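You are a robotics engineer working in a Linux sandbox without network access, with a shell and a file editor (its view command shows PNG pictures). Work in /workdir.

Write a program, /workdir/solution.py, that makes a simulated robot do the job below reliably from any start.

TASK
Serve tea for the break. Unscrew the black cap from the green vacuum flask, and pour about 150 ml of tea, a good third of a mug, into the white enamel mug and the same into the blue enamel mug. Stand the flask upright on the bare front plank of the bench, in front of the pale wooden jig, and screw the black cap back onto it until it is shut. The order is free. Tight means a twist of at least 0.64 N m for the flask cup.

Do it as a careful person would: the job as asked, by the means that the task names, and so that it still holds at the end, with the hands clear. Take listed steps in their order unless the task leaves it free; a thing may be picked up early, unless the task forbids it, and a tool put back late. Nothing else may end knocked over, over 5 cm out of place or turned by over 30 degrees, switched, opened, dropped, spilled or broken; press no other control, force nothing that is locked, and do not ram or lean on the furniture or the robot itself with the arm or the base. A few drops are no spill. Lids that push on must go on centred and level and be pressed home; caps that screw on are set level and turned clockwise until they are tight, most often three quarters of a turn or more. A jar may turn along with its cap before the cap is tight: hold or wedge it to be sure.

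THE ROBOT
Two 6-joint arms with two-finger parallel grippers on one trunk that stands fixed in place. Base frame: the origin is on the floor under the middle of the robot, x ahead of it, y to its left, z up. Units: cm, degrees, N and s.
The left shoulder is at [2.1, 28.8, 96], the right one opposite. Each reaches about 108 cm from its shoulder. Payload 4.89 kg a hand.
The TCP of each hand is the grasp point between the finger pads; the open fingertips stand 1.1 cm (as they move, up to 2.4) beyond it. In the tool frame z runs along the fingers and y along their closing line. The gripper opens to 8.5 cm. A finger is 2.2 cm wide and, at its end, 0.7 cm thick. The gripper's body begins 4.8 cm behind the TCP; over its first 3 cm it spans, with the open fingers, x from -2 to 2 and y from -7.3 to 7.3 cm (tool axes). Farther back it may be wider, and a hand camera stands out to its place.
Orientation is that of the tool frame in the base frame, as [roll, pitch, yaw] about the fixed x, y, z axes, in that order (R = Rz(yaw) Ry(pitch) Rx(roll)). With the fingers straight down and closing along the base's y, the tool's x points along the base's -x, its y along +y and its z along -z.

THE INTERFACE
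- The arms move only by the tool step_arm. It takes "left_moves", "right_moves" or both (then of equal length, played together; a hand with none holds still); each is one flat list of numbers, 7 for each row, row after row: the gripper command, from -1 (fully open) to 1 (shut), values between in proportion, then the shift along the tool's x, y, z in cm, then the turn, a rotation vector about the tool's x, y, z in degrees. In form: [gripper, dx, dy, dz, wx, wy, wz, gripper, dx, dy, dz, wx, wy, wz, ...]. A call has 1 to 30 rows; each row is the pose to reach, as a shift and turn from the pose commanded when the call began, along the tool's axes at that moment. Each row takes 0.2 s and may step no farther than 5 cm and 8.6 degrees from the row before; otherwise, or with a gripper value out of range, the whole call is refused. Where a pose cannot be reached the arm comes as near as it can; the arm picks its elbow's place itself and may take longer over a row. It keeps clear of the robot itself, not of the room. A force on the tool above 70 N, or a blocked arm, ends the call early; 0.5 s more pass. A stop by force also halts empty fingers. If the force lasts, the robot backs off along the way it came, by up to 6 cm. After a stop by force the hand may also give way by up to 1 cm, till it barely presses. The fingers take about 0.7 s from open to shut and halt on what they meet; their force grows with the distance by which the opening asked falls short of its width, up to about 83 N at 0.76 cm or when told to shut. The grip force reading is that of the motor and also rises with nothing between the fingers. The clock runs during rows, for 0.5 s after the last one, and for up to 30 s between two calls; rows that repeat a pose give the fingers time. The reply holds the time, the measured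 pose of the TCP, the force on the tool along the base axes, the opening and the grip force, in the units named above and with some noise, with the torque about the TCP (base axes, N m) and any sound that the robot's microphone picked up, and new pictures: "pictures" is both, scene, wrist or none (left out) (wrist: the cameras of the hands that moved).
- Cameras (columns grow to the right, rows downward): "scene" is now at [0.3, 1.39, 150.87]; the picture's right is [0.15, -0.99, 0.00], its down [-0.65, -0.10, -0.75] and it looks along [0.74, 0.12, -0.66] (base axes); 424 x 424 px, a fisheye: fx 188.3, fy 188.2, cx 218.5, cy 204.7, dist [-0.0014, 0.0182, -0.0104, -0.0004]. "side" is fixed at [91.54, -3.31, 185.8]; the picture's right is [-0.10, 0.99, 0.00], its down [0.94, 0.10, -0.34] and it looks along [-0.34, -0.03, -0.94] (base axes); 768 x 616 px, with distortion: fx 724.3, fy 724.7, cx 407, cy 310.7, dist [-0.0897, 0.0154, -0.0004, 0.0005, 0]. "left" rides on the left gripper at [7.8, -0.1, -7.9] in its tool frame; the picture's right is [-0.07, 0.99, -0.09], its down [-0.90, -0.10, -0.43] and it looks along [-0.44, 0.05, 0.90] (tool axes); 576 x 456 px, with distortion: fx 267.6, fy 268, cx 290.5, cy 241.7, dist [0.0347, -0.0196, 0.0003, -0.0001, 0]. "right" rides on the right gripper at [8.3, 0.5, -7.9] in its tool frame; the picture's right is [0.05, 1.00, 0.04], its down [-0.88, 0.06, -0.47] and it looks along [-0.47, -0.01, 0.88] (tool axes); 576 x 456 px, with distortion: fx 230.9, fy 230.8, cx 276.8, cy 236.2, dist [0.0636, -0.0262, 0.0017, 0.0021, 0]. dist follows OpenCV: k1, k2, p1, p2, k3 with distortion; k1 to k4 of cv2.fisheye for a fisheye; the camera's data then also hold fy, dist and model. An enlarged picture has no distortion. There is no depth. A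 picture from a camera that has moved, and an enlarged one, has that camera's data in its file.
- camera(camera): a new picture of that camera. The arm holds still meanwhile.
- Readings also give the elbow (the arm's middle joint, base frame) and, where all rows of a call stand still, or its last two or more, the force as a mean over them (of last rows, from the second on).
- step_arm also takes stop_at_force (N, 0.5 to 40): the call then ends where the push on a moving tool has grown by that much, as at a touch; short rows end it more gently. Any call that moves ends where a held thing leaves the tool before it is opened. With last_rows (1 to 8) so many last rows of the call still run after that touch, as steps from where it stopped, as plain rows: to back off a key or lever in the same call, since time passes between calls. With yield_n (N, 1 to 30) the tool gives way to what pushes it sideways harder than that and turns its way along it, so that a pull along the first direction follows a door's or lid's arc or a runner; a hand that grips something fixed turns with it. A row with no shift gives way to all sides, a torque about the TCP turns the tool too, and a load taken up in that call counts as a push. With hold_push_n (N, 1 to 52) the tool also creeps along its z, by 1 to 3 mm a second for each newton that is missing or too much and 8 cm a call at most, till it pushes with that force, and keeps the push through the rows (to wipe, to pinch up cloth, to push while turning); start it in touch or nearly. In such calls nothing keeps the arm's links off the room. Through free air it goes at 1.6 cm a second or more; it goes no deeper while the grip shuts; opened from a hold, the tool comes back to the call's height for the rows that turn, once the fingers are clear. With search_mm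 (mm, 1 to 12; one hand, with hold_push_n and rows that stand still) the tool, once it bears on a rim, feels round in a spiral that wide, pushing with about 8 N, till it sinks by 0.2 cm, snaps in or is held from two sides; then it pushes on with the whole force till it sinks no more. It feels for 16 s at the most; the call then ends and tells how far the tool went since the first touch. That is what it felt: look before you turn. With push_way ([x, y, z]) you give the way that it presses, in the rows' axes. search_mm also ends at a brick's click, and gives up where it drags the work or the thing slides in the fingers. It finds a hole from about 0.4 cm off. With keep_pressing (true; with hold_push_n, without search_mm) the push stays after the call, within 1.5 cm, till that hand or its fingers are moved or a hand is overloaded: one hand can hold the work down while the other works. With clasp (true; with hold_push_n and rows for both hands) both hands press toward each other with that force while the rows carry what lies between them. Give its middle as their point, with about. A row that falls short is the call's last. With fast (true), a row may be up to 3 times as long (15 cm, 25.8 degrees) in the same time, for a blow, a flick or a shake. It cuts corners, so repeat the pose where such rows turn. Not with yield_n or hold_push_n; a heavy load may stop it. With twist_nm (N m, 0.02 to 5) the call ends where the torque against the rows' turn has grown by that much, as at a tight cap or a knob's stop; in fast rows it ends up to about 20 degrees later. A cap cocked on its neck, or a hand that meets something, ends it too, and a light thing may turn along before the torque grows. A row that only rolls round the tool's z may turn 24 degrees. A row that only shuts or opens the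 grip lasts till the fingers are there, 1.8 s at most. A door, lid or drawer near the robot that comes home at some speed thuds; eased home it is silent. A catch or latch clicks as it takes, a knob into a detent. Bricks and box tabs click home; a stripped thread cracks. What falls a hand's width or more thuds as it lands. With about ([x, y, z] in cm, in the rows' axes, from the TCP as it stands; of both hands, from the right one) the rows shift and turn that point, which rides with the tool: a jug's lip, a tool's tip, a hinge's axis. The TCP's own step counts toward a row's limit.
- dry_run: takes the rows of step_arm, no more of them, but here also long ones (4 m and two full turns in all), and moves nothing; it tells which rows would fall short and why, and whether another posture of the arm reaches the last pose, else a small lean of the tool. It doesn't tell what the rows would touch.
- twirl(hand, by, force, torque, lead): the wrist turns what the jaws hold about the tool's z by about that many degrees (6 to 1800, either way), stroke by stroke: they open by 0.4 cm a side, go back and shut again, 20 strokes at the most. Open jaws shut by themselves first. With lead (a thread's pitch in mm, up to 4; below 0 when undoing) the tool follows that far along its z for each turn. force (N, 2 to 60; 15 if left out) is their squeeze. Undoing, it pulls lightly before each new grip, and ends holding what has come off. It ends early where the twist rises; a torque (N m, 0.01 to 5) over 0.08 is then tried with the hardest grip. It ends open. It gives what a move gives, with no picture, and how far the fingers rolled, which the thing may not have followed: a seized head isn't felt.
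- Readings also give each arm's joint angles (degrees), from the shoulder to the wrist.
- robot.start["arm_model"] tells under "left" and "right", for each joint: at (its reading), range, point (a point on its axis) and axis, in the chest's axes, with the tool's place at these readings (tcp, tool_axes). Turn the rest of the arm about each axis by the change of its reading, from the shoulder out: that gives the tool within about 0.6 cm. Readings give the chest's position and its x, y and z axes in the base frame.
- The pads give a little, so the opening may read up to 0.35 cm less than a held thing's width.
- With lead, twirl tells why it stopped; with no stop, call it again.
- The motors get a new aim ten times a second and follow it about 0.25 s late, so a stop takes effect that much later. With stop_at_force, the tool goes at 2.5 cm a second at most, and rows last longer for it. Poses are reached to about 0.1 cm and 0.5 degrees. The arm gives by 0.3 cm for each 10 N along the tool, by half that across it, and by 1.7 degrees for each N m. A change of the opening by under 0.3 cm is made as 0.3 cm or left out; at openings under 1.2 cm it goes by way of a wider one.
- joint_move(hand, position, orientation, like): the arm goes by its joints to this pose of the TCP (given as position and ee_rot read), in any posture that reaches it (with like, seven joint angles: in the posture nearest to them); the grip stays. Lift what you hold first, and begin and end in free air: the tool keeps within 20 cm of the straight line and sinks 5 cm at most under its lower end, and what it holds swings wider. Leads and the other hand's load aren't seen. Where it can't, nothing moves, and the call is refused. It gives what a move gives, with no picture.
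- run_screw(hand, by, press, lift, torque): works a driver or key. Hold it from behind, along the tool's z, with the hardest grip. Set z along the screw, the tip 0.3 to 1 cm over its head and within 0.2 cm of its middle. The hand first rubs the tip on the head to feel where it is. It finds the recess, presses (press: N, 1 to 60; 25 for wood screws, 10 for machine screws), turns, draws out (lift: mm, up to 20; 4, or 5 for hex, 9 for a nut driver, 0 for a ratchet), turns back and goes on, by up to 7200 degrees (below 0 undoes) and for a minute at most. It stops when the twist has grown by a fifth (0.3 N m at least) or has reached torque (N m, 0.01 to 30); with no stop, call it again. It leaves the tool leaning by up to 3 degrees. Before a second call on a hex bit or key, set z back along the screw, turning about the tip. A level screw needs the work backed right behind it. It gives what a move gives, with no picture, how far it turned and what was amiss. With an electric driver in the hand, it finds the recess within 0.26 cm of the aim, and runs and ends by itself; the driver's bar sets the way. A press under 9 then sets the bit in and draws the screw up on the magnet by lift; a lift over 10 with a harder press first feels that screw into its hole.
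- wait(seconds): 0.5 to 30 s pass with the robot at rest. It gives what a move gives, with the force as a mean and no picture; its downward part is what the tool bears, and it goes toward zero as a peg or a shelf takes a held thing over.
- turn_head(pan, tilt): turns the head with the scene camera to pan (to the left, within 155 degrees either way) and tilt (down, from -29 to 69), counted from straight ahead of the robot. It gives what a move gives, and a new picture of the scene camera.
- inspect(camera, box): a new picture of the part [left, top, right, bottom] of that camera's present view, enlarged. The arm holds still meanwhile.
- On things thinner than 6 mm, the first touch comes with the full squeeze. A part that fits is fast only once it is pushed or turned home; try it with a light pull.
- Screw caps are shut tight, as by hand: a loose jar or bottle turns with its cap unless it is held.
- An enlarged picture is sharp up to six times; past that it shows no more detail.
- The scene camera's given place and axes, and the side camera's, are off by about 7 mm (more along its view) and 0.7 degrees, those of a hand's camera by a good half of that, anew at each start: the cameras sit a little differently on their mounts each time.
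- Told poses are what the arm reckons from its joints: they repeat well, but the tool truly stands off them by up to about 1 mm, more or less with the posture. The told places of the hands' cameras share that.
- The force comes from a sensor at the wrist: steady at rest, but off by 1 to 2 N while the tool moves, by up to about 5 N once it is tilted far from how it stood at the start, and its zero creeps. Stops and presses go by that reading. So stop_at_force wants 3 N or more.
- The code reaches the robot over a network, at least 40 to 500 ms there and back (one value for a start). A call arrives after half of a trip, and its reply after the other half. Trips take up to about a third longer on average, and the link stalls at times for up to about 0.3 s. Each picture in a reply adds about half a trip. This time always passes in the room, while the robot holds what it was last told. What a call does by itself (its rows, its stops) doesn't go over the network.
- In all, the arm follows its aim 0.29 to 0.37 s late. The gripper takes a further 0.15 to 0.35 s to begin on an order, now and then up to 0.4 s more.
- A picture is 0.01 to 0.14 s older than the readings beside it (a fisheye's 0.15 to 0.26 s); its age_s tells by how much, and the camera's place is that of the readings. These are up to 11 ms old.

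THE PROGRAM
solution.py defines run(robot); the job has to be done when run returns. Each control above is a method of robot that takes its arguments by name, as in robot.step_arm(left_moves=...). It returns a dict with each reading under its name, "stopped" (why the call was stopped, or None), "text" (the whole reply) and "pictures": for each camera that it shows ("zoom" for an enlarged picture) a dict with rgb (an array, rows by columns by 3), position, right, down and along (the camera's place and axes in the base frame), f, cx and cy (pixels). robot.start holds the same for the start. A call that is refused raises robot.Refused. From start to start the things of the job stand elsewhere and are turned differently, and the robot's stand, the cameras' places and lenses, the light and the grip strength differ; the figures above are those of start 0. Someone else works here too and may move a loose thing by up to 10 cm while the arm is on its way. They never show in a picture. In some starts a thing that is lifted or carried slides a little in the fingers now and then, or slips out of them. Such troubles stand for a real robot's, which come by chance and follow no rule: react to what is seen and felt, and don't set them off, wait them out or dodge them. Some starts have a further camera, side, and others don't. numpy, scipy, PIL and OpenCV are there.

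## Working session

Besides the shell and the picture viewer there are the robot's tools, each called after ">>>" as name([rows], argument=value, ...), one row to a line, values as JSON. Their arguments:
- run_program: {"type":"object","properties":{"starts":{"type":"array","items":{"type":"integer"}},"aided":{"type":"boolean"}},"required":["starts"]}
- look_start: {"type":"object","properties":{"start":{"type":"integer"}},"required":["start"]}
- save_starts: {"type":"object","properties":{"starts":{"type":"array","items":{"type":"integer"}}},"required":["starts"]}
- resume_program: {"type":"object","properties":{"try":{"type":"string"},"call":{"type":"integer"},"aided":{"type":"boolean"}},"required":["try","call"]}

Start 0 reads:
clock: 0.0
left_position: [44.36, 16.79, 124.95]
left_ee_rot: [180.0, 0.0, -180.0]
left_force: [0.0, 0.0, 0.0]
left_ft_torque: [0.0, 0.0, 0.0]
left_opening: 8.53
left_finger_force: 0.1
left_joint angles: [16.3, -5.1, 0.0, 79.1, 74.0, 90.0, 16.3]
left_elbow: [2.2, 42.42, 138.3]
right_position: [48.29, -28.48, 124.42]
right_ee_rot: [-180.0, 0.0, 179.9]
right_force: [0.0, 0.0, 0.0]
right_ft_torque: [0.0, 0.0, 0.0]
right_opening: 8.53
right_finger_force: 0.1
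right_joint angles: [0.2, -7.3, 0.0, 81.9, 74.5, 90.0, 0.3]
right_elbow: [0.51, -41.3, 138.2]
chest position: [-0.02, -0.02, 95.99]
chest axes: [[1.0, -0.0004, 0.0], [0.0004, 1.0, 0.0], [0.0, 0.0, 1.0]]
head pan, tilt: [8.9, 41.5]
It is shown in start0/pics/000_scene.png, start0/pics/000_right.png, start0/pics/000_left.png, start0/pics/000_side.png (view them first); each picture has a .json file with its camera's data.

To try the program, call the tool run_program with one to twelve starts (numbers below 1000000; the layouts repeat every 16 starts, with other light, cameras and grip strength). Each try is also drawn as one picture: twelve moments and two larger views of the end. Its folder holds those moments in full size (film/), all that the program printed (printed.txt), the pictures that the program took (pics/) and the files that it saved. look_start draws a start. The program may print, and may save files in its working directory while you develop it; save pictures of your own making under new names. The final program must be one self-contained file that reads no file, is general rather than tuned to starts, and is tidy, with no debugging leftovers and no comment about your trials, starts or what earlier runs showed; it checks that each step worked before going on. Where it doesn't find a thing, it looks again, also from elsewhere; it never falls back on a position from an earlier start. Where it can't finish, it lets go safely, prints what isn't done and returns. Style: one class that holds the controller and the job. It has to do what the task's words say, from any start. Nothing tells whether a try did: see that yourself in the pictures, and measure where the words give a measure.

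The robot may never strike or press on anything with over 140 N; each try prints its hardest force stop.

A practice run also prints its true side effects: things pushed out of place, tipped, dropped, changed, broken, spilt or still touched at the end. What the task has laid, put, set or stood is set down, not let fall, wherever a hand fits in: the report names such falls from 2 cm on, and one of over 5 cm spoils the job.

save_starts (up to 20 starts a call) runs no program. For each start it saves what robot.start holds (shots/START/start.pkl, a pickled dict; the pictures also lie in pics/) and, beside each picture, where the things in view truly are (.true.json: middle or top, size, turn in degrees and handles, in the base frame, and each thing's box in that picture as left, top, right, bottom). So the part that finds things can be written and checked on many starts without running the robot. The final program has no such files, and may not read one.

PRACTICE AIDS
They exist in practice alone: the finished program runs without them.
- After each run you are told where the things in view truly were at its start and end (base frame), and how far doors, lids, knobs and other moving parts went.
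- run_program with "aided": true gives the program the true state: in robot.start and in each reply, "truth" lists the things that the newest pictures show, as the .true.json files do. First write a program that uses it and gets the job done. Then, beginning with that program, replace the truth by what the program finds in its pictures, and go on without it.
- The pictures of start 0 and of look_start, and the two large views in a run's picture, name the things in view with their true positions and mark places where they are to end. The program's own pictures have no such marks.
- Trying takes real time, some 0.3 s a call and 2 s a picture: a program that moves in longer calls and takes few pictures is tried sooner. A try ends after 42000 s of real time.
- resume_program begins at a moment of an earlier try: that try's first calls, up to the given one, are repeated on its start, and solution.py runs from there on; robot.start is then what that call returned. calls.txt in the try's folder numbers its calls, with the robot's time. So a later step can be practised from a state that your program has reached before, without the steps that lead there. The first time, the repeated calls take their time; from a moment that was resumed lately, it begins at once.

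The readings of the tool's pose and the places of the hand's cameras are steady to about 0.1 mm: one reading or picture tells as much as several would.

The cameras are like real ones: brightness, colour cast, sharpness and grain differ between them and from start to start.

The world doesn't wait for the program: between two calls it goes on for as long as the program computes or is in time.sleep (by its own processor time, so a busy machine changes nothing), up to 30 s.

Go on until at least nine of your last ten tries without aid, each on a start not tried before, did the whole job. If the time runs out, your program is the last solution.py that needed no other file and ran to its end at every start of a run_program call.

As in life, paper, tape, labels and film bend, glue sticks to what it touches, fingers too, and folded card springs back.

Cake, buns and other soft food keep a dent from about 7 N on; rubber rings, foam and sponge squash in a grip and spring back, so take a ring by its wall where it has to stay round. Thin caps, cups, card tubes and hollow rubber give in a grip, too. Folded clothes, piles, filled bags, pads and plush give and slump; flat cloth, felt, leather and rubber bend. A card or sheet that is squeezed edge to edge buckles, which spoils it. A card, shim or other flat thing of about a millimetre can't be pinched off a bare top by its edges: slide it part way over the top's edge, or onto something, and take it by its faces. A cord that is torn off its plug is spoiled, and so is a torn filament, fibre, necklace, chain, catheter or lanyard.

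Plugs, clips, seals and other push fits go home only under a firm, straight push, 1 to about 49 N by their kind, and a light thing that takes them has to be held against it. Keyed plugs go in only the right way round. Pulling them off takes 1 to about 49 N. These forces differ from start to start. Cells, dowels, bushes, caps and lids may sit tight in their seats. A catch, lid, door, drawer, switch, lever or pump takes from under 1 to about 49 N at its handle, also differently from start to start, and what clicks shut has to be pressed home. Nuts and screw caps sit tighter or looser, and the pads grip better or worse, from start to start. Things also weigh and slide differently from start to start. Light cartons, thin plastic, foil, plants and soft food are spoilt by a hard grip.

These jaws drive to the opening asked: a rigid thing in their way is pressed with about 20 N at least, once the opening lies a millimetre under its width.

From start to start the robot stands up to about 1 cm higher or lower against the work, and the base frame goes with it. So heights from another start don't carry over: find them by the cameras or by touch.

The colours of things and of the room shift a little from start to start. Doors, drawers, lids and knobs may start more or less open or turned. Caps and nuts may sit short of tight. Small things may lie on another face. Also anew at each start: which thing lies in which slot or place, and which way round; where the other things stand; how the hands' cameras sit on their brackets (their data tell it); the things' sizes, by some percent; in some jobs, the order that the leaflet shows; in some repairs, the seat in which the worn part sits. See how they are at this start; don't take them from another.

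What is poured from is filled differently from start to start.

```bash
cd /workdir; ls -laR . | head -50; for f in start0/pics/*.json; do echo $f; cat $f; echo; done; nproc; free -g; python3 -c "import cv2, numpy, scipy; print(cv2.__version__, numpy.__version__, scipy.__version__)"; pip list 2>/dev/null
```

```text
.:
total 16
drwxr-xr-x  4 agent agent 4096 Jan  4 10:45 .
drwxr-xr-x 22 root  root  4096 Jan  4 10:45 ..
drwxr-xr-x  2 agent agent 4096 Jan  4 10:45 pics
drwxr-xr-x  3 agent agent 4096 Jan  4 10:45 start0

./pics:
total 8
drwxr-xr-x 2 agent agent 4096 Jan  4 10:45 .
drwxr-xr-x 4 agent agent 4096 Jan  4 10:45 ..

./start0:
total 12
drwxr-xr-x 3 agent agent 4096 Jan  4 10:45 .
drwxr-xr-x 4 agent agent 4096 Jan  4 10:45 ..
drwxr-xr-x 2 agent agent 4096 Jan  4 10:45 pics

./start0/pics:
total 1700
drwxr-xr-x 2 agent agent   4096 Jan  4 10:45 .
drwxr-xr-x 3 agent agent   4096 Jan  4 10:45 ..
-rw-r--r-- 1 agent agent    273 Jan  1  1970 000_left.json
-rw-r--r-- 1 agent agent 400723 Jan  1  1970 000_left.png
-rw-r--r-- 1 agent agent    276 Jan  1  1970 000_right.json
-rw-r--r-- 1 agent agent 384067 Jan  1  1970 000_right.png
-rw-r--r-- 1 agent agent    269 Jan  1  1970 000_scene.json
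-rw-r--r-- 1 agent agent 252137 Jan  1  1970 000_scene.png
-rw-r--r-- 1 agent agent    273 Jan  1  1970 000_side.json
-rw-r--r-- 1 agent agent 675175 Jan  1  1970 000_side.png
start0/pics/000_left.json
{"position": [36.64, 16.65, 132.8], "right": [0.071, 0.9938, 0.0861], "down": [0.8969, -0.1014, 0.4305], "along": [0.4366, 0.0466, -0.8985], "f": 267.6, "cx": 290.5, "cy": 241.7, "fy": 268.0, "dist": [0.0347, -0.0196, 0.0003, -0.0001, 0], "model": "radial", "age_s": 0.102}
start0/pics/000_right.json
{"position": [39.95, -27.93, 132.31], "right": [-0.0481, 0.9981, -0.0364], "down": [0.8808, 0.0596, 0.4698], "along": [0.4711, -0.0095, -0.882], "f": 230.9, "cx": 276.8, "cy": 236.2, "fy": 230.8, "dist": [0.0636, -0.0262, 0.0017, 0.0021, 0], "model": "radial", "age_s": 0.132}
start0/pics/000_scene.json
{"position": [0.3, 1.39, 150.87], "right": [0.1544, -0.988, 0.0], "down": [-0.6548, -0.1023, -0.7489], "along": [0.7399, 0.1156, -0.6627], "f": 188.3, "cx": 218.5, "cy": 204.7, "fy": 188.2, "dist": [-0.0014, 0.0182, -0.0104, -0.0004], "model": "fisheye", "age_s": 0.22}
start0/pics/000_side.json
{"position": [91.54, -3.31, 185.8], "right": [-0.1017, 0.9948, 0.0], "down": [0.9366, 0.0957, -0.337], "along": [-0.3353, -0.0343, -0.9415], "f": 724.3, "cx": 407.0, "cy": 310.7, "fy": 724.7, "dist": [-0.0897, 0.0154, -0.0004, 0.0005, 0], "model": "radial", "age_s": 0.117}
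2
               total        used        free      shared  buff/cache   available
Mem:               3           0           3           0           0           3
Swap:              0           0           0
4.12.0 2.3.5 1.16.1
```

View /workdir/start0/pics/000_scene.png

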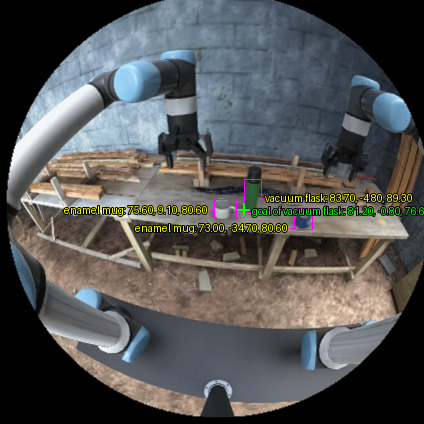

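View /workdir/start0/pics/000_right.png

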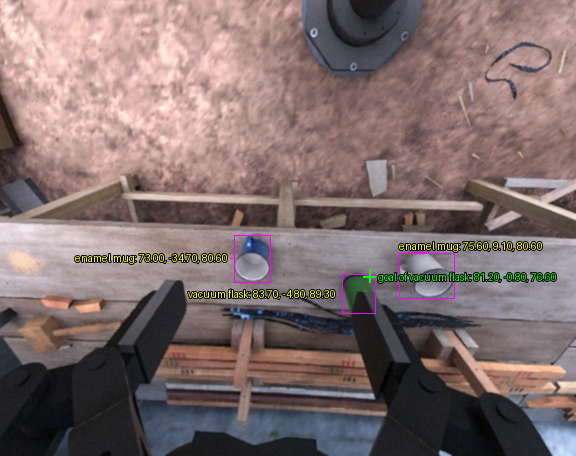

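View /workdir/start0/pics/000_left.png

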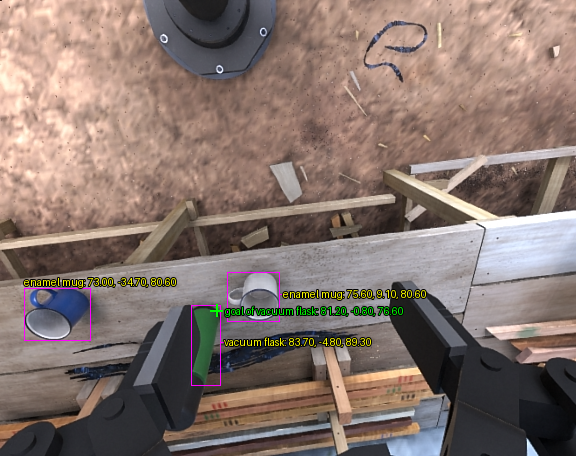

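View /workdir/start0/pics/000_side.png

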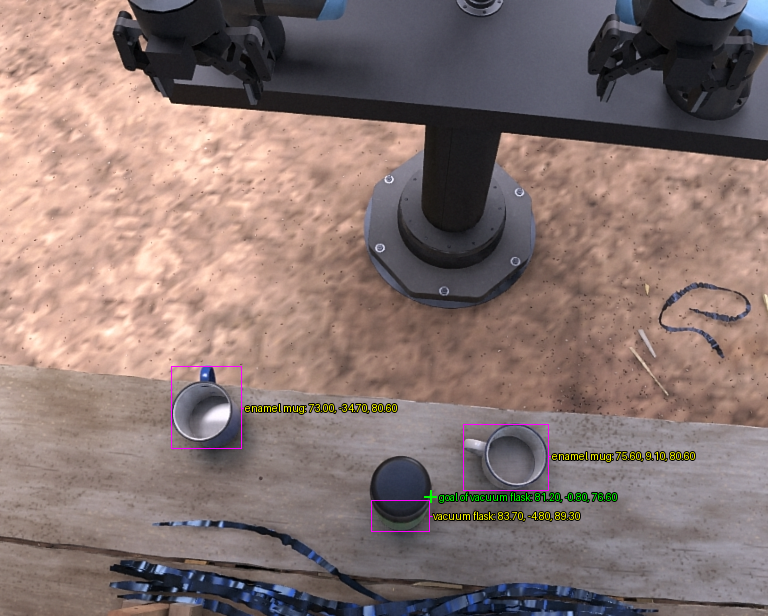

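>>> save_starts(starts=[0,1,2,3,4,5,6,7,8,9,10,11,12,13,14,15])

```text
shots/0: start.pkl, pics/000_scene.true.json, pics/000_right.true.json, pics/000_left.true.json, pics/000_side.true.json
shots/1: start.pkl, pics/000_scene.true.json, pics/000_right.true.json, pics/000_left.true.json, pics/000_side.true.json
shots/2: start.pkl, pics/000_scene.true.json, pics/000_right.true.json, pics/000_left.true.json, pics/000_side.true.json
shots/3: start.pkl, pics/000_scene.true.json, pics/000_right.true.json, pics/000_left.true.json, pics/000_side.true.json
shots/4: start.pkl, pics/000_scene.true.json, pics/000_right.true.json, pics/000_left.true.json, pics/000_side.true.json
shots/5: start.pkl, pics/000_scene.true.json, pics/000_right.true.json, pics/000_left.true.json, pics/000_side.true.json
shots/6: start.pkl, pics/000_scene.true.json, pics/000_right.true.json, pics/000_left.true.json, pics/000_side.true.json
shots/7: start.pkl, pics/000_scene.true.json, pics/000_right.true.json, pics/000_left.true.json, pics/000_side.true.json
shots/8: start.pkl, pics/000_scene.true.json, pics/000_right.true.json, pics/000_left.true.json, pics/000_side.true.json
shots/9: start.pkl, pics/000_scene.true.json, pics/000_right.true.json, pics/000_left.true.json, pics/000_side.true.json
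shots/10: start.pkl, pics/000_scene.true.json, pics/000_right.true.json, pics/000_left.true.json, pics/000_side.true.json
shots/11: start.pkl, pics/000_scene.true.json, pics/000_right.true.json, pics/000_left.true.json, pics/000_side.true.json
shots/12: start.pkl, pics/000_scene.true.json, pics/000_right.true.json, pics/000_left.true.json, pics/000_side.true.json
shots/13: start.pkl, pics/000_scene.true.json, pics/000_right.true.json, pics/000_left.true.json, pics/000_side.true.json
shots/14: start.pkl, pics/000_scene.true.json, pics/000_right.true.json, pics/000_left.true.json, pics/000_side.true.json
shots/15: start.pkl, pics/000_scene.true.json, pics/000_right.true.json, pics/000_left.true.json, pics/000_side.true.json
```

```bash
cd /workdir; ls shots/0 shots/0/pics; cat shots/0/pics/000_scene.true.json; echo; cat shots/0/pics/000_side.true.json; echo; python3 -c "
import pickle, pprint
d=pickle.load(open('shots/0/start.pkl','rb'))
for k,v in d.items():
    if k=='pictures':
        for c,p in v.items():
            print(c,{a:(b if a!='rgb' else b.shape) for a,b in p.items()})
    else: print(k, ':', v)
"
```

```text
shots/0:
pics
start.pkl

shots/0/pics:
000_left.json
000_left.png
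000_left.true.json
000_right.json
000_right.png
000_right.true.json
000_scene.json
000_scene.png
000_scene.true.json
000_side.json
000_side.png
000_side.true.json
{"time_s": 0.0, "things": [{"name": "vacuum flask", "centre": [83.7, -4.8, 89.3], "size": [7.6, 7.6, 25.3], "yaw": 156.0, "tilt": 0, "foot_top_z": [76.6, 101.9], "box": [244, 179, 261, 212]}, {"name": "enamel mug", "centre": [75.6, 9.1, 80.6], "size": [11.8, 8.6, 8.0], "yaw": -100.0, "tilt": 0, "foot_top_z": [76.6, 84.6], "handles": [[74.7, 3.5, 81.7]], "box": [214, 199, 236, 219]}, {"name": "enamel mug", "centre": [73.0, -34.7, 80.6], "size": [11.8, 8.6, 8.0], "yaw": -171.0, "tilt": 0, "foot_top_z": [76.6, 84.6], "handles": [[67.4, -35.6, 81.7]], "box": [294, 208, 312, 229]}, {"name": "bare bench front", "top": [81.2, -0.8, 76.6], "size": [124.0, 25.0], "yaw": -89.0}]}
{"time_s": 0.0, "things": [{"name": "vacuum flask", "centre": [83.7, -4.8, 89.3], "size": [7.6, 7.6, 25.3], "yaw": 156.0, "tilt": 0, "foot_top_z": [76.6, 101.9], "box": [371, 500, 429, 531]}, {"name": "enamel mug", "centre": [75.6, 9.1, 80.6], "size": [11.8, 8.6, 8.0], "yaw": -100.0, "tilt": 0, "foot_top_z": [76.6, 84.6], "handles": [[74.7, 3.5, 81.7]], "box": [463, 424, 548, 490]}, {"name": "enamel mug", "centre": [73.0, -34.7, 80.6], "size": [11.8, 8.6, 8.0], "yaw": -171.0, "tilt": 0, "foot_top_z": [76.6, 84.6], "handles": [[67.4, -35.6, 81.7]], "box": [171, 366, 241, 448]}, {"name": "bare bench front", "top": [81.2, -0.8, 76.6], "size": [124.0, 25.0], "yaw": -89.0}]}
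stopped : None
text : clock: 0.0
left_position: [44.36, 16.79, 124.95]
left_ee_rot: [180.0, 0.0, -180.0]
left_force: [0.0, 0.0, 0.0]
left_ft_torque: [0.0, 0.0, 0.0]
left_opening: 8.53
left_finger_force: 0.1
left_joint angles: [16.3, -5.1, 0.0, 79.1, 74.0, 90.0, 16.3]
left_elbow: [2.2, 42.42, 138.3]
right_position: [48.29, -28.48, 124.42]
right_ee_rot: [-180.0, 0.0, 179.9]
right_force: [0.0, 0.0, 0.0]
right_ft_torque: [0.0, 0.0, 0.0]
right_opening: 8.53
right_finger_force: 0.1
right_joint angles: [0.2, -7.3, 0.0, 81.9, 74.5, 90.0, 0.3]
right_elbow: [0.51, -41.3, 138.2]
chest position: [-0.02, -0.02, 95.99]
chest axes: [[1.0, -0.0004, 0.0], [0.0004, 1.0, 0.0], [0.0, 0.0, 1.0]]
head pan, tilt: [8.9, 41.5]
clock : 0.0
left_position : [44.36, 16.79, 124.95]
left_ee_rot : [180.0, 0.0, -180.0]
left_force : [0.0, 0.0, 0.0]
left_ft_torque : [0.0, 0.0, 0.0]
left_opening : 8.53
left_finger_force : 0.1
left_joint angles : [16.3, -5.1, 0.0, 79.1, 74.0, 90.0, 16.3]
left_elbow : [2.2, 42.42, 138.3]
right_position : [48.29, -28.48, 124.42]
right_ee_rot : [-180.0, 0.0, 179.9]
right_force : [0.0, 0.0, 0.0]
right_ft_torque : [0.0, 0.0, 0.0]
right_opening : 8.53
right_finger_force : 0.1
right_joint angles : [0.2, -7.3, 0.0, 81.9, 74.5, 90.0, 0.3]
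right_elbow : [0.51, -41.3, 138.2]
chest position : [-0.02, -0.02, 95.99]
chest axes : [[1.0, -0.0004, 0.0], [0.0004, 1.0, 0.0], [0.0, 0.0, 1.0]]
head pan, tilt : [8.9, 41.5]
scene {'position': array([  0.3 ,   1.39, 150.87]), 'right': array([ 0.1544, -0.988 ,  0.    ]), 'down': array([-0.6548, -0.1023, -0.7489]), 'along': array([ 0.7399,  0.1156, -0.6627]), 'f': 188.3, 'cx': 218.5, 'cy': 204.7, 'fy': 188.2, 'dist': array([-0.0014,  0.0182, -0.0104, -0.0004]), 'model': 'fisheye', 'age_s': 0.22, 'rgb': (424, 424, 3)}
right {'position': array([ 39.95, -27.93, 132.31]), 'right': array([-0.0481,  0.9981, -0.0364]), 'down': array([0.8808, 0.0596, 0.4698]), 'along': array([ 0.4711, -0.0095, -0.882 ]), 'f': 230.9, 'cx': 276.8, 'cy': 236.2, 'fy': 230.8, 'dist': array([ 0.0636, -0.0262,  0.0017,  0.0021,  0.    ]), 'model': 'radial', 'age_s': 0.132, 'rgb': (456, 576, 3)}
left {'position': array([ 36.64,  16.65, 132.8 ]), 'right': array([0.071 , 0.9938, 0.0861]), 'down': array([ 0.8969, -0.1014,  0.4305]), 'along': array([ 0.4366,  0.0466, -0.8985]), 'f': 267.6, 'cx': 290.5, 'cy': 241.7, 'fy': 268.0, 'dist': array([ 0.0347, -0.0196,  0.0003, -0.0001,  0.    ]), 'model': 'radial', 'age_s': 0.102, 'rgb': (456, 576, 3)}
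side {'position': array([ 91.54,  -3.31, 185.8 ]), 'right': array([-0.1017,  0.9948,  0.    ]), 'down': array([ 0.9366,  0.0957, -0.337 ]), 'along': array([-0.3353, -0.0343, -0.9415]), 'f': 724.3, 'cx': 407.0, 'cy': 310.7, 'fy': 724.7, 'dist': array([-0.0897,  0.0154, -0.0004,  0.0005,  0.    ]), 'model': 'radial', 'age_s': 0.117, 'rgb': (616, 768, 3)}
arm_model : {'left': {'at': [16.32, -5.14, 0.0, 79.12, 74.01, 89.98, 16.32], 'range': [[-170.0, 170.0], [-95.0, 112.0], [0.0, 0.0], [2.0, 164.0], [-66.0, 273.0], [-170.0, 170.0], [-175.0, 175.0]], 'point': [[6.0, 42.0, 0.0], [2.12, 28.76, 0.0], [2.12, 28.76, 0.0], [2.15, 42.4, 42.33], [38.31, 31.81, 53.14], [34.75, 19.62, 53.14], [44.35, 16.81, 43.15]], 'axis': [[0.0, 0.0, -1.0], [0.2809, 0.9597, 0.0], [0.0, 0.0, 0.0], [0.2809, 0.9597, 0.0], [-0.2809, -0.9597, 0.0], [0.9597, -0.2809, 0.0003], [-0.0002, 0.0004, 1.0]], 'slides': [False, False, False, False, False, False, False], 'tcp': [44.35, 16.8, 28.94], 'tool_axes': [[-1.0, 0.0, -0.0002], [0.0, 1.0, -0.0004], [0.0002, -0.0004, -1.0]]}, 'right': {'at': [0.22, -7.34, 0.0, 81.86, 74.55, 90.02, 0.26], 'range': [[-170.0, 170.0], [-95.0, 112.0], [0.0, 0.0], [2.0, 164.0], [-66.0, 273.0], [-170.0, 170.0], [-175.0, 175.0]], 'point': [[6.0, -42.0, 0.0], [5.95, -28.2, 0.0], [5.95, -28.2, 0.0], [0.57, -41.32, 42.15], [38.34, -41.18, 52.62], [38.29, -28.48, 52.62], [48.3, -28.44, 42.62]], 'axis': [[0.0, 0.0, 1.0], [-0.0038, 1.0, 0.0], [0.0, 0.0, 0.0], [-0.0038, 1.0, 0.0], [0.0038, -1.0, 0.0], [-1.0, -0.0038, -0.0006], [0.0006, -0.0004, -1.0]], 'slides': [False, False, False, False, False, False, False], 'tcp': [48.31, -28.45, 28.42], 'tool_axes': [[-1.0, 0.0008, -0.0006], [0.0008, 1.0, -0.0004], [0.0006, -0.0004, -1.0]]}}
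```

```bash
cd /workdir; python3 -c "
import pickle, json
for s in range(16):
    d=pickle.load(open(f'shots/{s}/start.pkl','rb'))
    print(s, list(d['pictures']), d['left_position'], d['right_position'], d['chest position'] if 'chest position' in d else '', d.get('head pan, tilt'))
    seen={}
    for c in ['scene','side','left','right']:
        try: t=json.load(open(f'shots/{s}/pics/000_{c}.true.json'))
        except Exception as e: continue
        L=t if isinstance(t,list) else t.get('things',t)
        for o in L:
            o=dict(o); o.pop('box',None); seen[json.dumps(o)]=1
    for k in seen: print('    ',k)
"
```

```text
0 ['scene', 'right', 'left', 'side'] [44.36, 16.79, 124.95] [48.29, -28.48, 124.42] [-0.02, -0.02, 95.99] [8.9, 41.5]
     {"name": "vacuum flask", "centre": [83.7, -4.8, 89.3], "size": [7.6, 7.6, 25.3], "yaw": 156.0, "tilt": 0, "foot_top_z": [76.6, 101.9]}
     {"name": "enamel mug", "centre": [75.6, 9.1, 80.6], "size": [11.8, 8.6, 8.0], "yaw": -100.0, "tilt": 0, "foot_top_z": [76.6, 84.6], "handles": [[74.7, 3.5, 81.7]]}
     {"name": "enamel mug", "centre": [73.0, -34.7, 80.6], "size": [11.8, 8.6, 8.0], "yaw": -171.0, "tilt": 0, "foot_top_z": [76.6, 84.6], "handles": [[67.4, -35.6, 81.7]]}
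     {"name": "bare bench front", "top": [81.2, -0.8, 76.6], "size": [124.0, 25.0], "yaw": -89.0}
1 ['scene', 'right', 'left', 'side'] [58.57, 41.3, 118.05] [46.78, -8.05, 115.28] [0.02, -0.0, 96.01] [-3.0, 22.0]
     {"name": "vacuum flask", "centre": [75.4, 17.3, 88.7], "size": [7.6, 7.6, 25.3], "yaw": 18.0, "tilt": 0, "foot_top_z": [76.0, 101.3]}
     {"name": "enamel mug", "centre": [79.8, 37.3, 80.0], "size": [11.8, 8.6, 8.0], "yaw": -176.0, "tilt": 0, "foot_top_z": [76.0, 84.0], "handles": [[74.2, 36.9, 81.1]]}
     {"name": "enamel mug", "centre": [76.1, -3.7, 80.0], "size": [11.8, 8.6, 8.0], "yaw": -84.0, "tilt": 0, "foot_top_z": [76.0, 84.0], "handles": [[76.7, -9.4, 81.1]]}
     {"name": "bare bench front", "top": [80.9, 5.6, 76.0], "size": [124.0, 25.0], "yaw": -89.0}
     {"name": "flask cup", "centre": [75.4, 17.3, 99.2], "size": [7.4, 7.2, 6.6], "yaw": 18.0, "tilt": 0, "foot_top_z": [95.9, 102.5]}
2 ['scene', 'right', 'left', 'side'] [49.21, 26.8, 119.01] [52.94, -18.38, 118.48] [0.02, 0.0, 96.02] [-21.6, 38.2]
     {"name": "vacuum flask", "centre": [83.3, 12.0, 89.5], "size": [7.6, 7.6, 25.3], "yaw": 142.0, "tilt": 0, "foot_top_z": [76.9, 102.2]}
     {"name": "enamel mug", "centre": [93.8, 23.6, 80.9], "size": [11.8, 8.6, 8.0], "yaw": 160.0, "tilt": 0, "foot_top_z": [76.9, 84.9], "handles": [[88.4, 25.6, 82.0]]}
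     {"name": "enamel mug", "centre": [90.7, -18.6, 80.9], "size": [11.8, 8.6, 8.0], "yaw": -21.0, "tilt": 0, "foot_top_z": [76.9, 84.9], "handles": [[96.0, -20.7, 82.0]]}
     {"name": "bare bench front", "top": [87.1, -2.6, 76.9], "size": [124.0, 25.0], "yaw": -94.0}
     {"name": "flask cup", "centre": [83.3, 12.0, 100.2], "size": [7.4, 7.2, 6.6], "yaw": -139.0, "tilt": 0, "foot_top_z": [96.9, 103.5]}
3 ['scene', 'right', 'left', 'side'] [48.74, 27.71, 122.1] [51.02, -23.21, 117.29] [0.0, 0.01, 96.02] [1.7, 24.0]
     {"name": "vacuum flask", "centre": [73.4, 1.6, 89.7], "size": [7.6, 7.6, 25.3], "yaw": 79.0, "tilt": 0, "foot_top_z": [77.1, 102.4]}
     {"name": "enamel mug", "centre": [89.1, 37.2, 81.1], "size": [11.8, 8.6, 8.0], "yaw": 129.0, "tilt": 0, "foot_top_z": [77.1, 85.1], "handles": [[85.4, 41.6, 82.2]]}
     {"name": "enamel mug", "centre": [85.5, -19.1, 81.1], "size": [11.8, 8.6, 8.0], "yaw": 46.0, "tilt": 0, "foot_top_z": [77.1, 85.1], "handles": [[89.4, -15.1, 82.2]]}
     {"name": "bare bench front", "top": [82.4, -1.0, 77.1], "size": [124.0, 25.0], "yaw": -90.0}
     {"name": "flask cup", "centre": [73.4, 1.6, 100.3], "size": [7.4, 7.2, 6.6], "yaw": 125.0, "tilt": 0, "foot_top_z": [97.0, 103.7]}
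4 ['scene', 'right', 'left', 'side'] [46.13, 10.95, 119.58] [49.9, -25.58, 120.92] [-0.01, -0.0, 96.0] [0.6, 19.6]
     {"name": "vacuum flask", "centre": [79.0, -15.3, 90.4], "size": [7.6, 7.6, 25.3], "yaw": -125.0, "tilt": 0, "foot_top_z": [77.8, 103.1]}
     {"name": "enamel mug", "centre": [80.9, 23.7, 81.8], "size": [11.8, 8.6, 8.0], "yaw": -168.0, "tilt": 0, "foot_top_z": [77.8, 85.8], "handles": [[75.3, 22.6, 82.9]]}
     {"name": "enamel mug", "centre": [84.5, -45.3, 81.8], "size": [11.8, 8.6, 8.0], "yaw": 114.0, "tilt": 0, "foot_top_z": [77.8, 85.8], "handles": [[82.2, -40.1, 82.9]]}
     {"name": "bare bench front", "top": [86.3, -9.8, 77.8], "size": [124.0, 25.0], "yaw": -96.0}
     {"name": "flask cup", "centre": [79.0, -15.3, 101.0], "size": [7.4, 7.2, 6.6], "yaw": -125.0, "tilt": 0, "foot_top_z": [97.7, 104.3]}
5 ['scene', 'right', 'left', 'side'] [53.18, 17.58, 115.46] [47.54, -29.69, 117.95] [-0.01, 0.01, 96.01] [1.2, 17.9]
     {"name": "vacuum flask", "centre": [83.5, -16.1, 88.9], "size": [7.6, 7.6, 25.3], "yaw": -143.0, "tilt": 0, "foot_top_z": [76.2, 101.5]}
     {"name": "enamel mug", "centre": [76.0, 18.2, 80.2], "size": [11.8, 8.6, 8.0], "yaw": 32.0, "tilt": 0, "foot_top_z": [76.2, 84.2], "handles": [[80.9, 21.2, 81.3]]}
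     {"name": "enamel mug", "centre": [75.0, -28.7, 80.2], "size": [11.8, 8.6, 8.0], "yaw": -150.0, "tilt": 0, "foot_top_z": [76.2, 84.2], "handles": [[70.0, -31.5, 81.3]]}
     {"name": "bare bench front", "top": [81.1, 6.1, 76.3], "size": [124.0, 25.0], "yaw": -84.0}
     {"name": "flask cup", "centre": [83.5, -16.1, 99.4], "size": [7.4, 7.2, 6.6], "yaw": -143.0, "tilt": 0, "foot_top_z": [96.1, 102.7]}
6 ['scene', 'right', 'left', 'side'] [45.85, 12.05, 122.25] [58.53, -36.86, 115.87] [0.0, -0.0, 96.0] [-16.2, 56.3]
     {"name": "vacuum flask", "centre": [88.2, -8.9, 89.4], "size": [7.6, 7.6, 25.3], "yaw": -74.0, "tilt": 0, "foot_top_z": [76.8, 102.1]}
     {"name": "enamel mug", "centre": [87.9, 21.4, 80.8], "size": [11.8, 8.6, 8.0], "yaw": 49.0, "tilt": 0, "foot_top_z": [76.8, 84.8], "handles": [[91.6, 25.7, 81.9]]}
     {"name": "enamel mug", "centre": [90.2, -30.3, 80.8], "size": [11.8, 8.6, 8.0], "yaw": 82.0, "tilt": 0, "foot_top_z": [76.8, 84.8], "handles": [[91.0, -24.7, 81.9]]}
     {"name": "bare bench front", "top": [88.7, -2.9, 76.8], "size": [124.0, 25.0], "yaw": -91.0}
     {"name": "flask cup", "centre": [88.2, -8.9, 100.1], "size": [7.4, 7.2, 6.6], "yaw": 44.0, "tilt": 0, "foot_top_z": [96.8, 103.4]}
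7 ['scene', 'right', 'left', 'side'] [50.77, 36.19, 116.29] [46.01, -11.52, 116.7] [0.0, -0.02, 96.0] [26.9, 54.7]
     {"name": "vacuum flask", "centre": [91.5, 12.8, 90.1], "size": [7.6, 7.6, 25.3], "yaw": -71.0, "tilt": 0, "foot_top_z": [77.4, 102.7]}
     {"name": "enamel mug", "centre": [81.6, 44.6, 81.4], "size": [11.8, 8.6, 8.0], "yaw": -73.0, "tilt": 0, "foot_top_z": [77.4, 85.4], "handles": [[83.3, 39.2, 82.5]]}
     {"name": "enamel mug", "centre": [93.1, -19.2, 81.4], "size": [11.8, 8.6, 8.0], "yaw": 56.0, "tilt": 0, "foot_top_z": [77.4, 85.4], "handles": [[96.3, -14.5, 82.5]]}
     {"name": "bare bench front", "top": [85.0, 5.5, 77.4], "size": [124.0, 25.0], "yaw": -85.0}
8 ['scene', 'right', 'left', 'side'] [46.12, 10.92, 120.74] [47.55, -29.56, 123.54] [-0.0, -0.01, 95.99] [1.2, 24.7]
     {"name": "vacuum flask", "centre": [91.7, -16.3, 89.0], "size": [7.6, 7.6, 25.3], "yaw": -91.0, "tilt": 0, "foot_top_z": [76.4, 101.7]}
     {"name": "enamel mug", "centre": [92.4, 16.2, 80.4], "size": [11.8, 8.6, 8.0], "yaw": 156.0, "tilt": 0, "foot_top_z": [76.4, 84.4], "handles": [[87.2, 18.6, 81.5]]}
     {"name": "enamel mug", "centre": [79.7, -48.2, 80.4], "size": [11.8, 8.6, 8.0], "yaw": 171.0, "tilt": 0, "foot_top_z": [76.4, 84.4], "handles": [[74.1, -47.3, 81.5]]}
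     {"name": "bare bench front", "top": [90.1, -8.5, 76.4], "size": [124.0, 25.0], "yaw": -93.0}
9 ['scene', 'right', 'left', 'side'] [53.22, 17.36, 117.49] [47.28, -30.16, 118.44] [0.01, -0.02, 95.98] [-20.6, 59.6]
     {"name": "vacuum flask", "centre": [76.2, -13.2, 90.1], "size": [7.6, 7.6, 25.3], "yaw": -101.0, "tilt": 0, "foot_top_z": [77.5, 102.8]}
     {"name": "enamel mug", "centre": [78.8, 14.3, 81.5], "size": [11.8, 8.6, 8.0], "yaw": -65.0, "tilt": 0, "foot_top_z": [77.5, 85.5], "handles": [[81.2, 9.2, 82.6]]}
     {"name": "enamel mug", "centre": [81.5, -49.4, 81.5], "size": [11.8, 8.6, 8.0], "yaw": 5.0, "tilt": 0, "foot_top_z": [77.5, 85.5], "handles": [[87.2, -48.9, 82.6]]}
     {"name": "bare bench front", "top": [83.9, -11.3, 77.5], "size": [124.0, 25.0], "yaw": -96.0}
     {"name": "flask cup", "centre": [76.2, -13.2, 100.7], "size": [7.4, 7.2, 6.6], "yaw": -101.0, "tilt": 0, "foot_top_z": [97.4, 104.0]}
10 ['scene', 'right', 'left', 'side'] [49.47, 26.33, 123.86] [51.62, -21.78, 116.04] [0.01, 0.0, 96.01] [-1.1, 19.7]
     {"name": "vacuum flask", "centre": [81.4, 6.9, 88.9], "size": [7.6, 7.6, 25.3], "yaw": 174.0, "tilt": 0, "foot_top_z": [76.3, 101.6]}
     {"name": "enamel mug", "centre": [78.9, 24.5, 80.3], "size": [11.8, 8.6, 8.0], "yaw": 70.0, "tilt": 0, "foot_top_z": [76.3, 84.3], "handles": [[80.8, 29.8, 81.4]]}
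     {"name": "enamel mug", "centre": [79.0, -6.9, 80.3], "size": [11.8, 8.6, 8.0], "yaw": -76.0, "tilt": 0, "foot_top_z": [76.3, 84.3], "handles": [[80.4, -12.4, 81.4]]}
     {"name": "bare bench front", "top": [87.0, 8.4, 76.3], "size": [124.0, 25.0], "yaw": -87.0}
     {"name": "flask cup", "centre": [81.4, 6.9, 99.5], "size": [7.4, 7.2, 6.6], "yaw": -160.0, "tilt": 0, "foot_top_z": [96.2, 102.8]}
11 ['scene', 'right', 'left', 'side'] [46.87, 7.24, 119.09] [48.84, -37.77, 125.72] [-0.01, 0.01, 96.01] [-25.7, 49.9]
     {"name": "vacuum flask", "centre": [89.2, -18.4, 89.4], "size": [7.6, 7.6, 25.3], "yaw": -162.0, "tilt": 0, "foot_top_z": [76.8, 102.1]}
     {"name": "enamel mug", "centre": [87.6, 8.9, 80.8], "size": [11.8, 8.6, 8.0], "yaw": 73.0, "tilt": 0, "foot_top_z": [76.8, 84.8], "handles": [[89.3, 14.3, 81.9]]}
     {"name": "enamel mug", "centre": [78.2, -41.8, 80.8], "size": [11.8, 8.6, 8.0], "yaw": 131.0, "tilt": 0, "foot_top_z": [76.8, 84.8], "handles": [[74.4, -37.5, 81.9]]}
     {"name": "bare bench front", "top": [87.7, -4.5, 76.8], "size": [124.0, 25.0], "yaw": -95.0}
12 ['scene', 'right', 'left', 'side'] [50.65, 32.4, 121.75] [38.24, -6.48, 124.49] [-0.01, 0.02, 96.01] [17.7, 47.0]
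     {"name": "vacuum flask", "centre": [73.6, 17.6, 89.2], "size": [7.6, 7.6, 25.3], "yaw": 170.0, "tilt": 0, "foot_top_z": [76.5, 101.8]}
     {"name": "enamel mug", "centre": [81.3, 39.4, 80.5], "size": [11.8, 8.6, 8.0], "yaw": 111.0, "tilt": 0, "foot_top_z": [76.5, 84.5], "handles": [[79.2, 44.7, 81.6]]}
     {"name": "enamel mug", "centre": [78.2, -16.0, 80.5], "size": [11.8, 8.6, 8.0], "yaw": 11.0, "tilt": 0, "foot_top_z": [76.5, 84.5], "handles": [[83.8, -14.9, 81.6]]}
     {"name": "bare bench front", "top": [83.4, 1.6, 76.6], "size": [124.0, 25.0], "yaw": -91.0}
     {"name": "flask cup", "centre": [73.6, 17.6, 99.7], "size": [7.4, 7.2, 6.6], "yaw": 170.0, "tilt": 0, "foot_top_z": [96.4, 103.0]}
13 ['scene', 'right', 'left', 'side'] [44.75, 33.75, 125.65] [38.38, -5.77, 122.08] [0.01, -0.01, 96.0] [22.8, 32.5]
     {"name": "vacuum flask", "centre": [83.1, 16.0, 90.0], "size": [7.6, 7.6, 25.3], "yaw": -115.0, "tilt": 0, "foot_top_z": [77.3, 102.6]}
     {"name": "enamel mug", "centre": [82.1, 54.2, 81.3], "size": [11.8, 8.6, 8.0], "yaw": -128.0, "tilt": 0, "foot_top_z": [77.3, 85.3], "handles": [[78.6, 49.7, 82.4]]}
     {"name": "enamel mug", "centre": [81.5, -18.8, 81.3], "size": [11.8, 8.6, 8.0], "yaw": 83.0, "tilt": 0, "foot_top_z": [77.3, 85.3], "handles": [[82.2, -13.2, 82.4]]}
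     {"name": "bare bench front", "top": [83.1, 13.1, 77.3], "size": [124.0, 25.0], "yaw": -83.0}
14 ['scene', 'right', 'left', 'side'] [45.79, 12.33, 121.31] [48.73, -27.62, 124.5] [-0.01, -0.01, 96.01] [-14.4, 29.7]
     {"name": "vacuum flask", "centre": [85.1, -1.7, 88.8], "size": [7.6, 7.6, 25.3], "yaw": 0.0, "tilt": 0, "foot_top_z": [76.1, 101.4]}
     {"name": "enamel mug", "centre": [87.0, 12.9, 80.1], "size": [11.8, 8.6, 8.0], "yaw": 98.0, "tilt": 0, "foot_top_z": [76.1, 84.1], "handles": [[86.2, 18.6, 81.2]]}
     {"name": "enamel mug", "centre": [86.1, -40.9, 80.1], "size": [11.8, 8.6, 8.0], "yaw": 6.0, "tilt": 0, "foot_top_z": [76.1, 84.1], "handles": [[91.7, -40.4, 81.2]]}
     {"name": "bare bench front", "top": [80.7, -1.7, 76.2], "size": [124.0, 25.0], "yaw": -88.0}
15 ['scene', 'right', 'left', 'side'] [44.45, 16.54, 123.89] [49.28, -26.71, 124.93] [-0.0, 0.02, 96.01] [4.5, 50.9]
     {"name": "vacuum flask", "centre": [87.1, -4.3, 89.0], "size": [7.6, 7.6, 25.3], "yaw": 134.0, "tilt": 0, "foot_top_z": [76.4, 101.7]}
     {"name": "enamel mug", "centre": [87.6, 19.4, 80.4], "size": [11.8, 8.6, 8.0], "yaw": -16.0, "tilt": 0, "foot_top_z": [76.4, 84.4], "handles": [[93.0, 17.8, 81.5]]}
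     {"name": "enamel mug", "centre": [86.5, -23.3, 80.4], "size": [11.8, 8.6, 8.0], "yaw": 81.0, "tilt": 0, "foot_top_z": [76.4, 84.4], "handles": [[87.3, -17.7, 81.5]]}
     {"name": "bare bench front", "top": [84.1, -0.9, 76.4], "size": [124.0, 25.0], "yaw": -92.0}
```

```bash
cd /workdir; mkdir -p dev; cat > dev/mont.py <<'E'
import sys, numpy as np, cv2
def mont(imgs, cols, out, w=None):
    if w:
        imgs=[cv2.resize(i,(w,int(i.shape[0]*w/i.shape[1])),interpolation=cv2.INTER_AREA if w<i.shape[1] else cv2.INTER_CUBIC) for i in imgs]
    H=max(i.shape[0] for i in imgs); W=max(i.shape[1] for i in imgs)
    rows=(len(imgs)+cols-1)//cols
    M=np.zeros((rows*H,cols*W,3),np.uint8)
    for k,i in enumerate(imgs):
        M[k//cols*H:k//cols*H+i.shape[0],k%cols*W:k%cols*W+i.shape[1]]=i
    cv2.imwrite(out,M)
if __name__=='__main__':
    out=sys.argv[1]; cols=int(sys.argv[2]); w=int(sys.argv[3])
    ims=[]
    for f in sys.argv[4:]:
        i=cv2.imread(f); cv2.putText(i,f[-28:],(3,14),0,0.45,(0,255,255),1); ims.append(i)
    mont(ims,cols,out,w or None)
E
python3 dev/mont.py dev/m1.png 4 424 shots/{1,2,3,4,5,6,7,8}/pics/000_scene.png; python3 dev/mont.py dev/m2.png 3 600 shots/{1,2,3,4,5,6}/pics/000_side.png
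python3 -c "
import pickle
for s in range(16):
    d=pickle.load(open(f'shots/{s}/start.pkl','rb'))
    print(s,[(c,p['rgb'].shape[:2],p['f'],p['model']) for c,p in d['pictures'].items()], d['pictures']['side']['position'])
"
```

```text
0 [('scene', (424, 424), 188.3, 'fisheye'), ('right', (456, 576), 230.9, 'radial'), ('left', (456, 576), 267.6, 'radial'), ('side', (616, 768), 724.3, 'radial')] [ 91.54  -3.31 185.8 ]
1 [('scene', (424, 424), 206.3, 'fisheye'), ('right', (456, 576), 253.3, 'radial'), ('left', (456, 576), 232.8, 'radial'), ('side', (616, 768), 653.8, 'radial')] [ 85.01   5.96 179.71]
2 [('scene', (424, 424), 195.6, 'fisheye'), ('right', (456, 576), 217.4, 'radial'), ('left', (456, 576), 240.0, 'radial'), ('side', (616, 768), 574.0, 'radial')] [ 84.94  -4.88 188.92]
3 [('scene', (424, 424), 210.1, 'fisheye'), ('right', (456, 576), 266.1, 'radial'), ('left', (456, 576), 219.1, 'radial'), ('side', (616, 768), 735.5, 'radial')] [ 44.2   22.64 188.09]
4 [('scene', (424, 424), 206.9, 'fisheye'), ('right', (456, 576), 214.0, 'radial'), ('left', (456, 576), 232.1, 'radial'), ('side', (616, 768), 536.6, 'radial')] [ 77.2  -10.02 200.5 ]
5 [('scene', (424, 424), 205.4, 'fisheye'), ('right', (456, 576), 262.0, 'radial'), ('left', (456, 576), 236.3, 'radial'), ('side', (616, 768), 690.7, 'radial')] [ 47.17   2.55 182.64]
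6 [('scene', (424, 424), 186.9, 'fisheye'), ('right', (456, 576), 214.3, 'radial'), ('left', (456, 576), 225.4, 'radial'), ('side', (616, 768), 757.8, 'radial')] [ 40.77 -15.04 187.46]
7 [('scene', (424, 424), 201.8, 'fisheye'), ('right', (456, 576), 226.1, 'radial'), ('left', (456, 576), 235.6, 'radial'), ('side', (616, 768), 529.3, 'radial')] [ 96.35   3.9  196.22]
8 [('scene', (424, 424), 202.3, 'fisheye'), ('right', (456, 576), 238.4, 'radial'), ('left', (456, 576), 247.5, 'radial'), ('side', (616, 768), 665.8, 'radial')] [ 81.25 -11.6  192.73]
9 [('scene', (424, 424), 227.4, 'fisheye'), ('right', (456, 576), 217.4, 'radial'), ('left', (456, 576), 252.7, 'radial'), ('side', (616, 768), 652.6, 'radial')] [ 84.11  -3.85 194.57]
10 [('scene', (424, 424), 204.8, 'fisheye'), ('right', (456, 576), 239.2, 'radial'), ('left', (456, 576), 264.0, 'radial'), ('side', (616, 768), 692.6, 'radial')] [ 86.63  -1.19 180.5 ]
11 [('scene', (424, 424), 213.3, 'fisheye'), ('right', (456, 576), 230.1, 'radial'), ('left', (456, 576), 236.8, 'radial'), ('side', (616, 768), 588.5, 'radial')] [ 84.86  -6.91 188.38]
12 [('scene', (424, 424), 212.4, 'fisheye'), ('right', (456, 576), 240.8, 'radial'), ('left', (456, 576), 255.1, 'radial'), ('side', (616, 768), 518.6, 'radial')] [ 73.14  17.96 192.17]
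13 [('scene', (424, 424), 197.5, 'fisheye'), ('right', (456, 576), 220.0, 'radial'), ('left', (456, 576), 255.8, 'radial'), ('side', (616, 768), 708.1, 'radial')] [ 62.19  35.64 197.34]
14 [('scene', (424, 424), 207.0, 'fisheye'), ('right', (456, 576), 214.2, 'radial'), ('left', (456, 576), 249.4, 'radial'), ('side', (616, 768), 533.0, 'radial')] [ 75.77 -48.06 183.63]
15 [('scene', (424, 424), 211.9, 'fisheye'), ('right', (456, 576), 225.4, 'radial'), ('left', (456, 576), 271.4, 'radial'), ('side', (616, 768), 571.9, 'radial')] [ 74.14   3.84 188.11]
```

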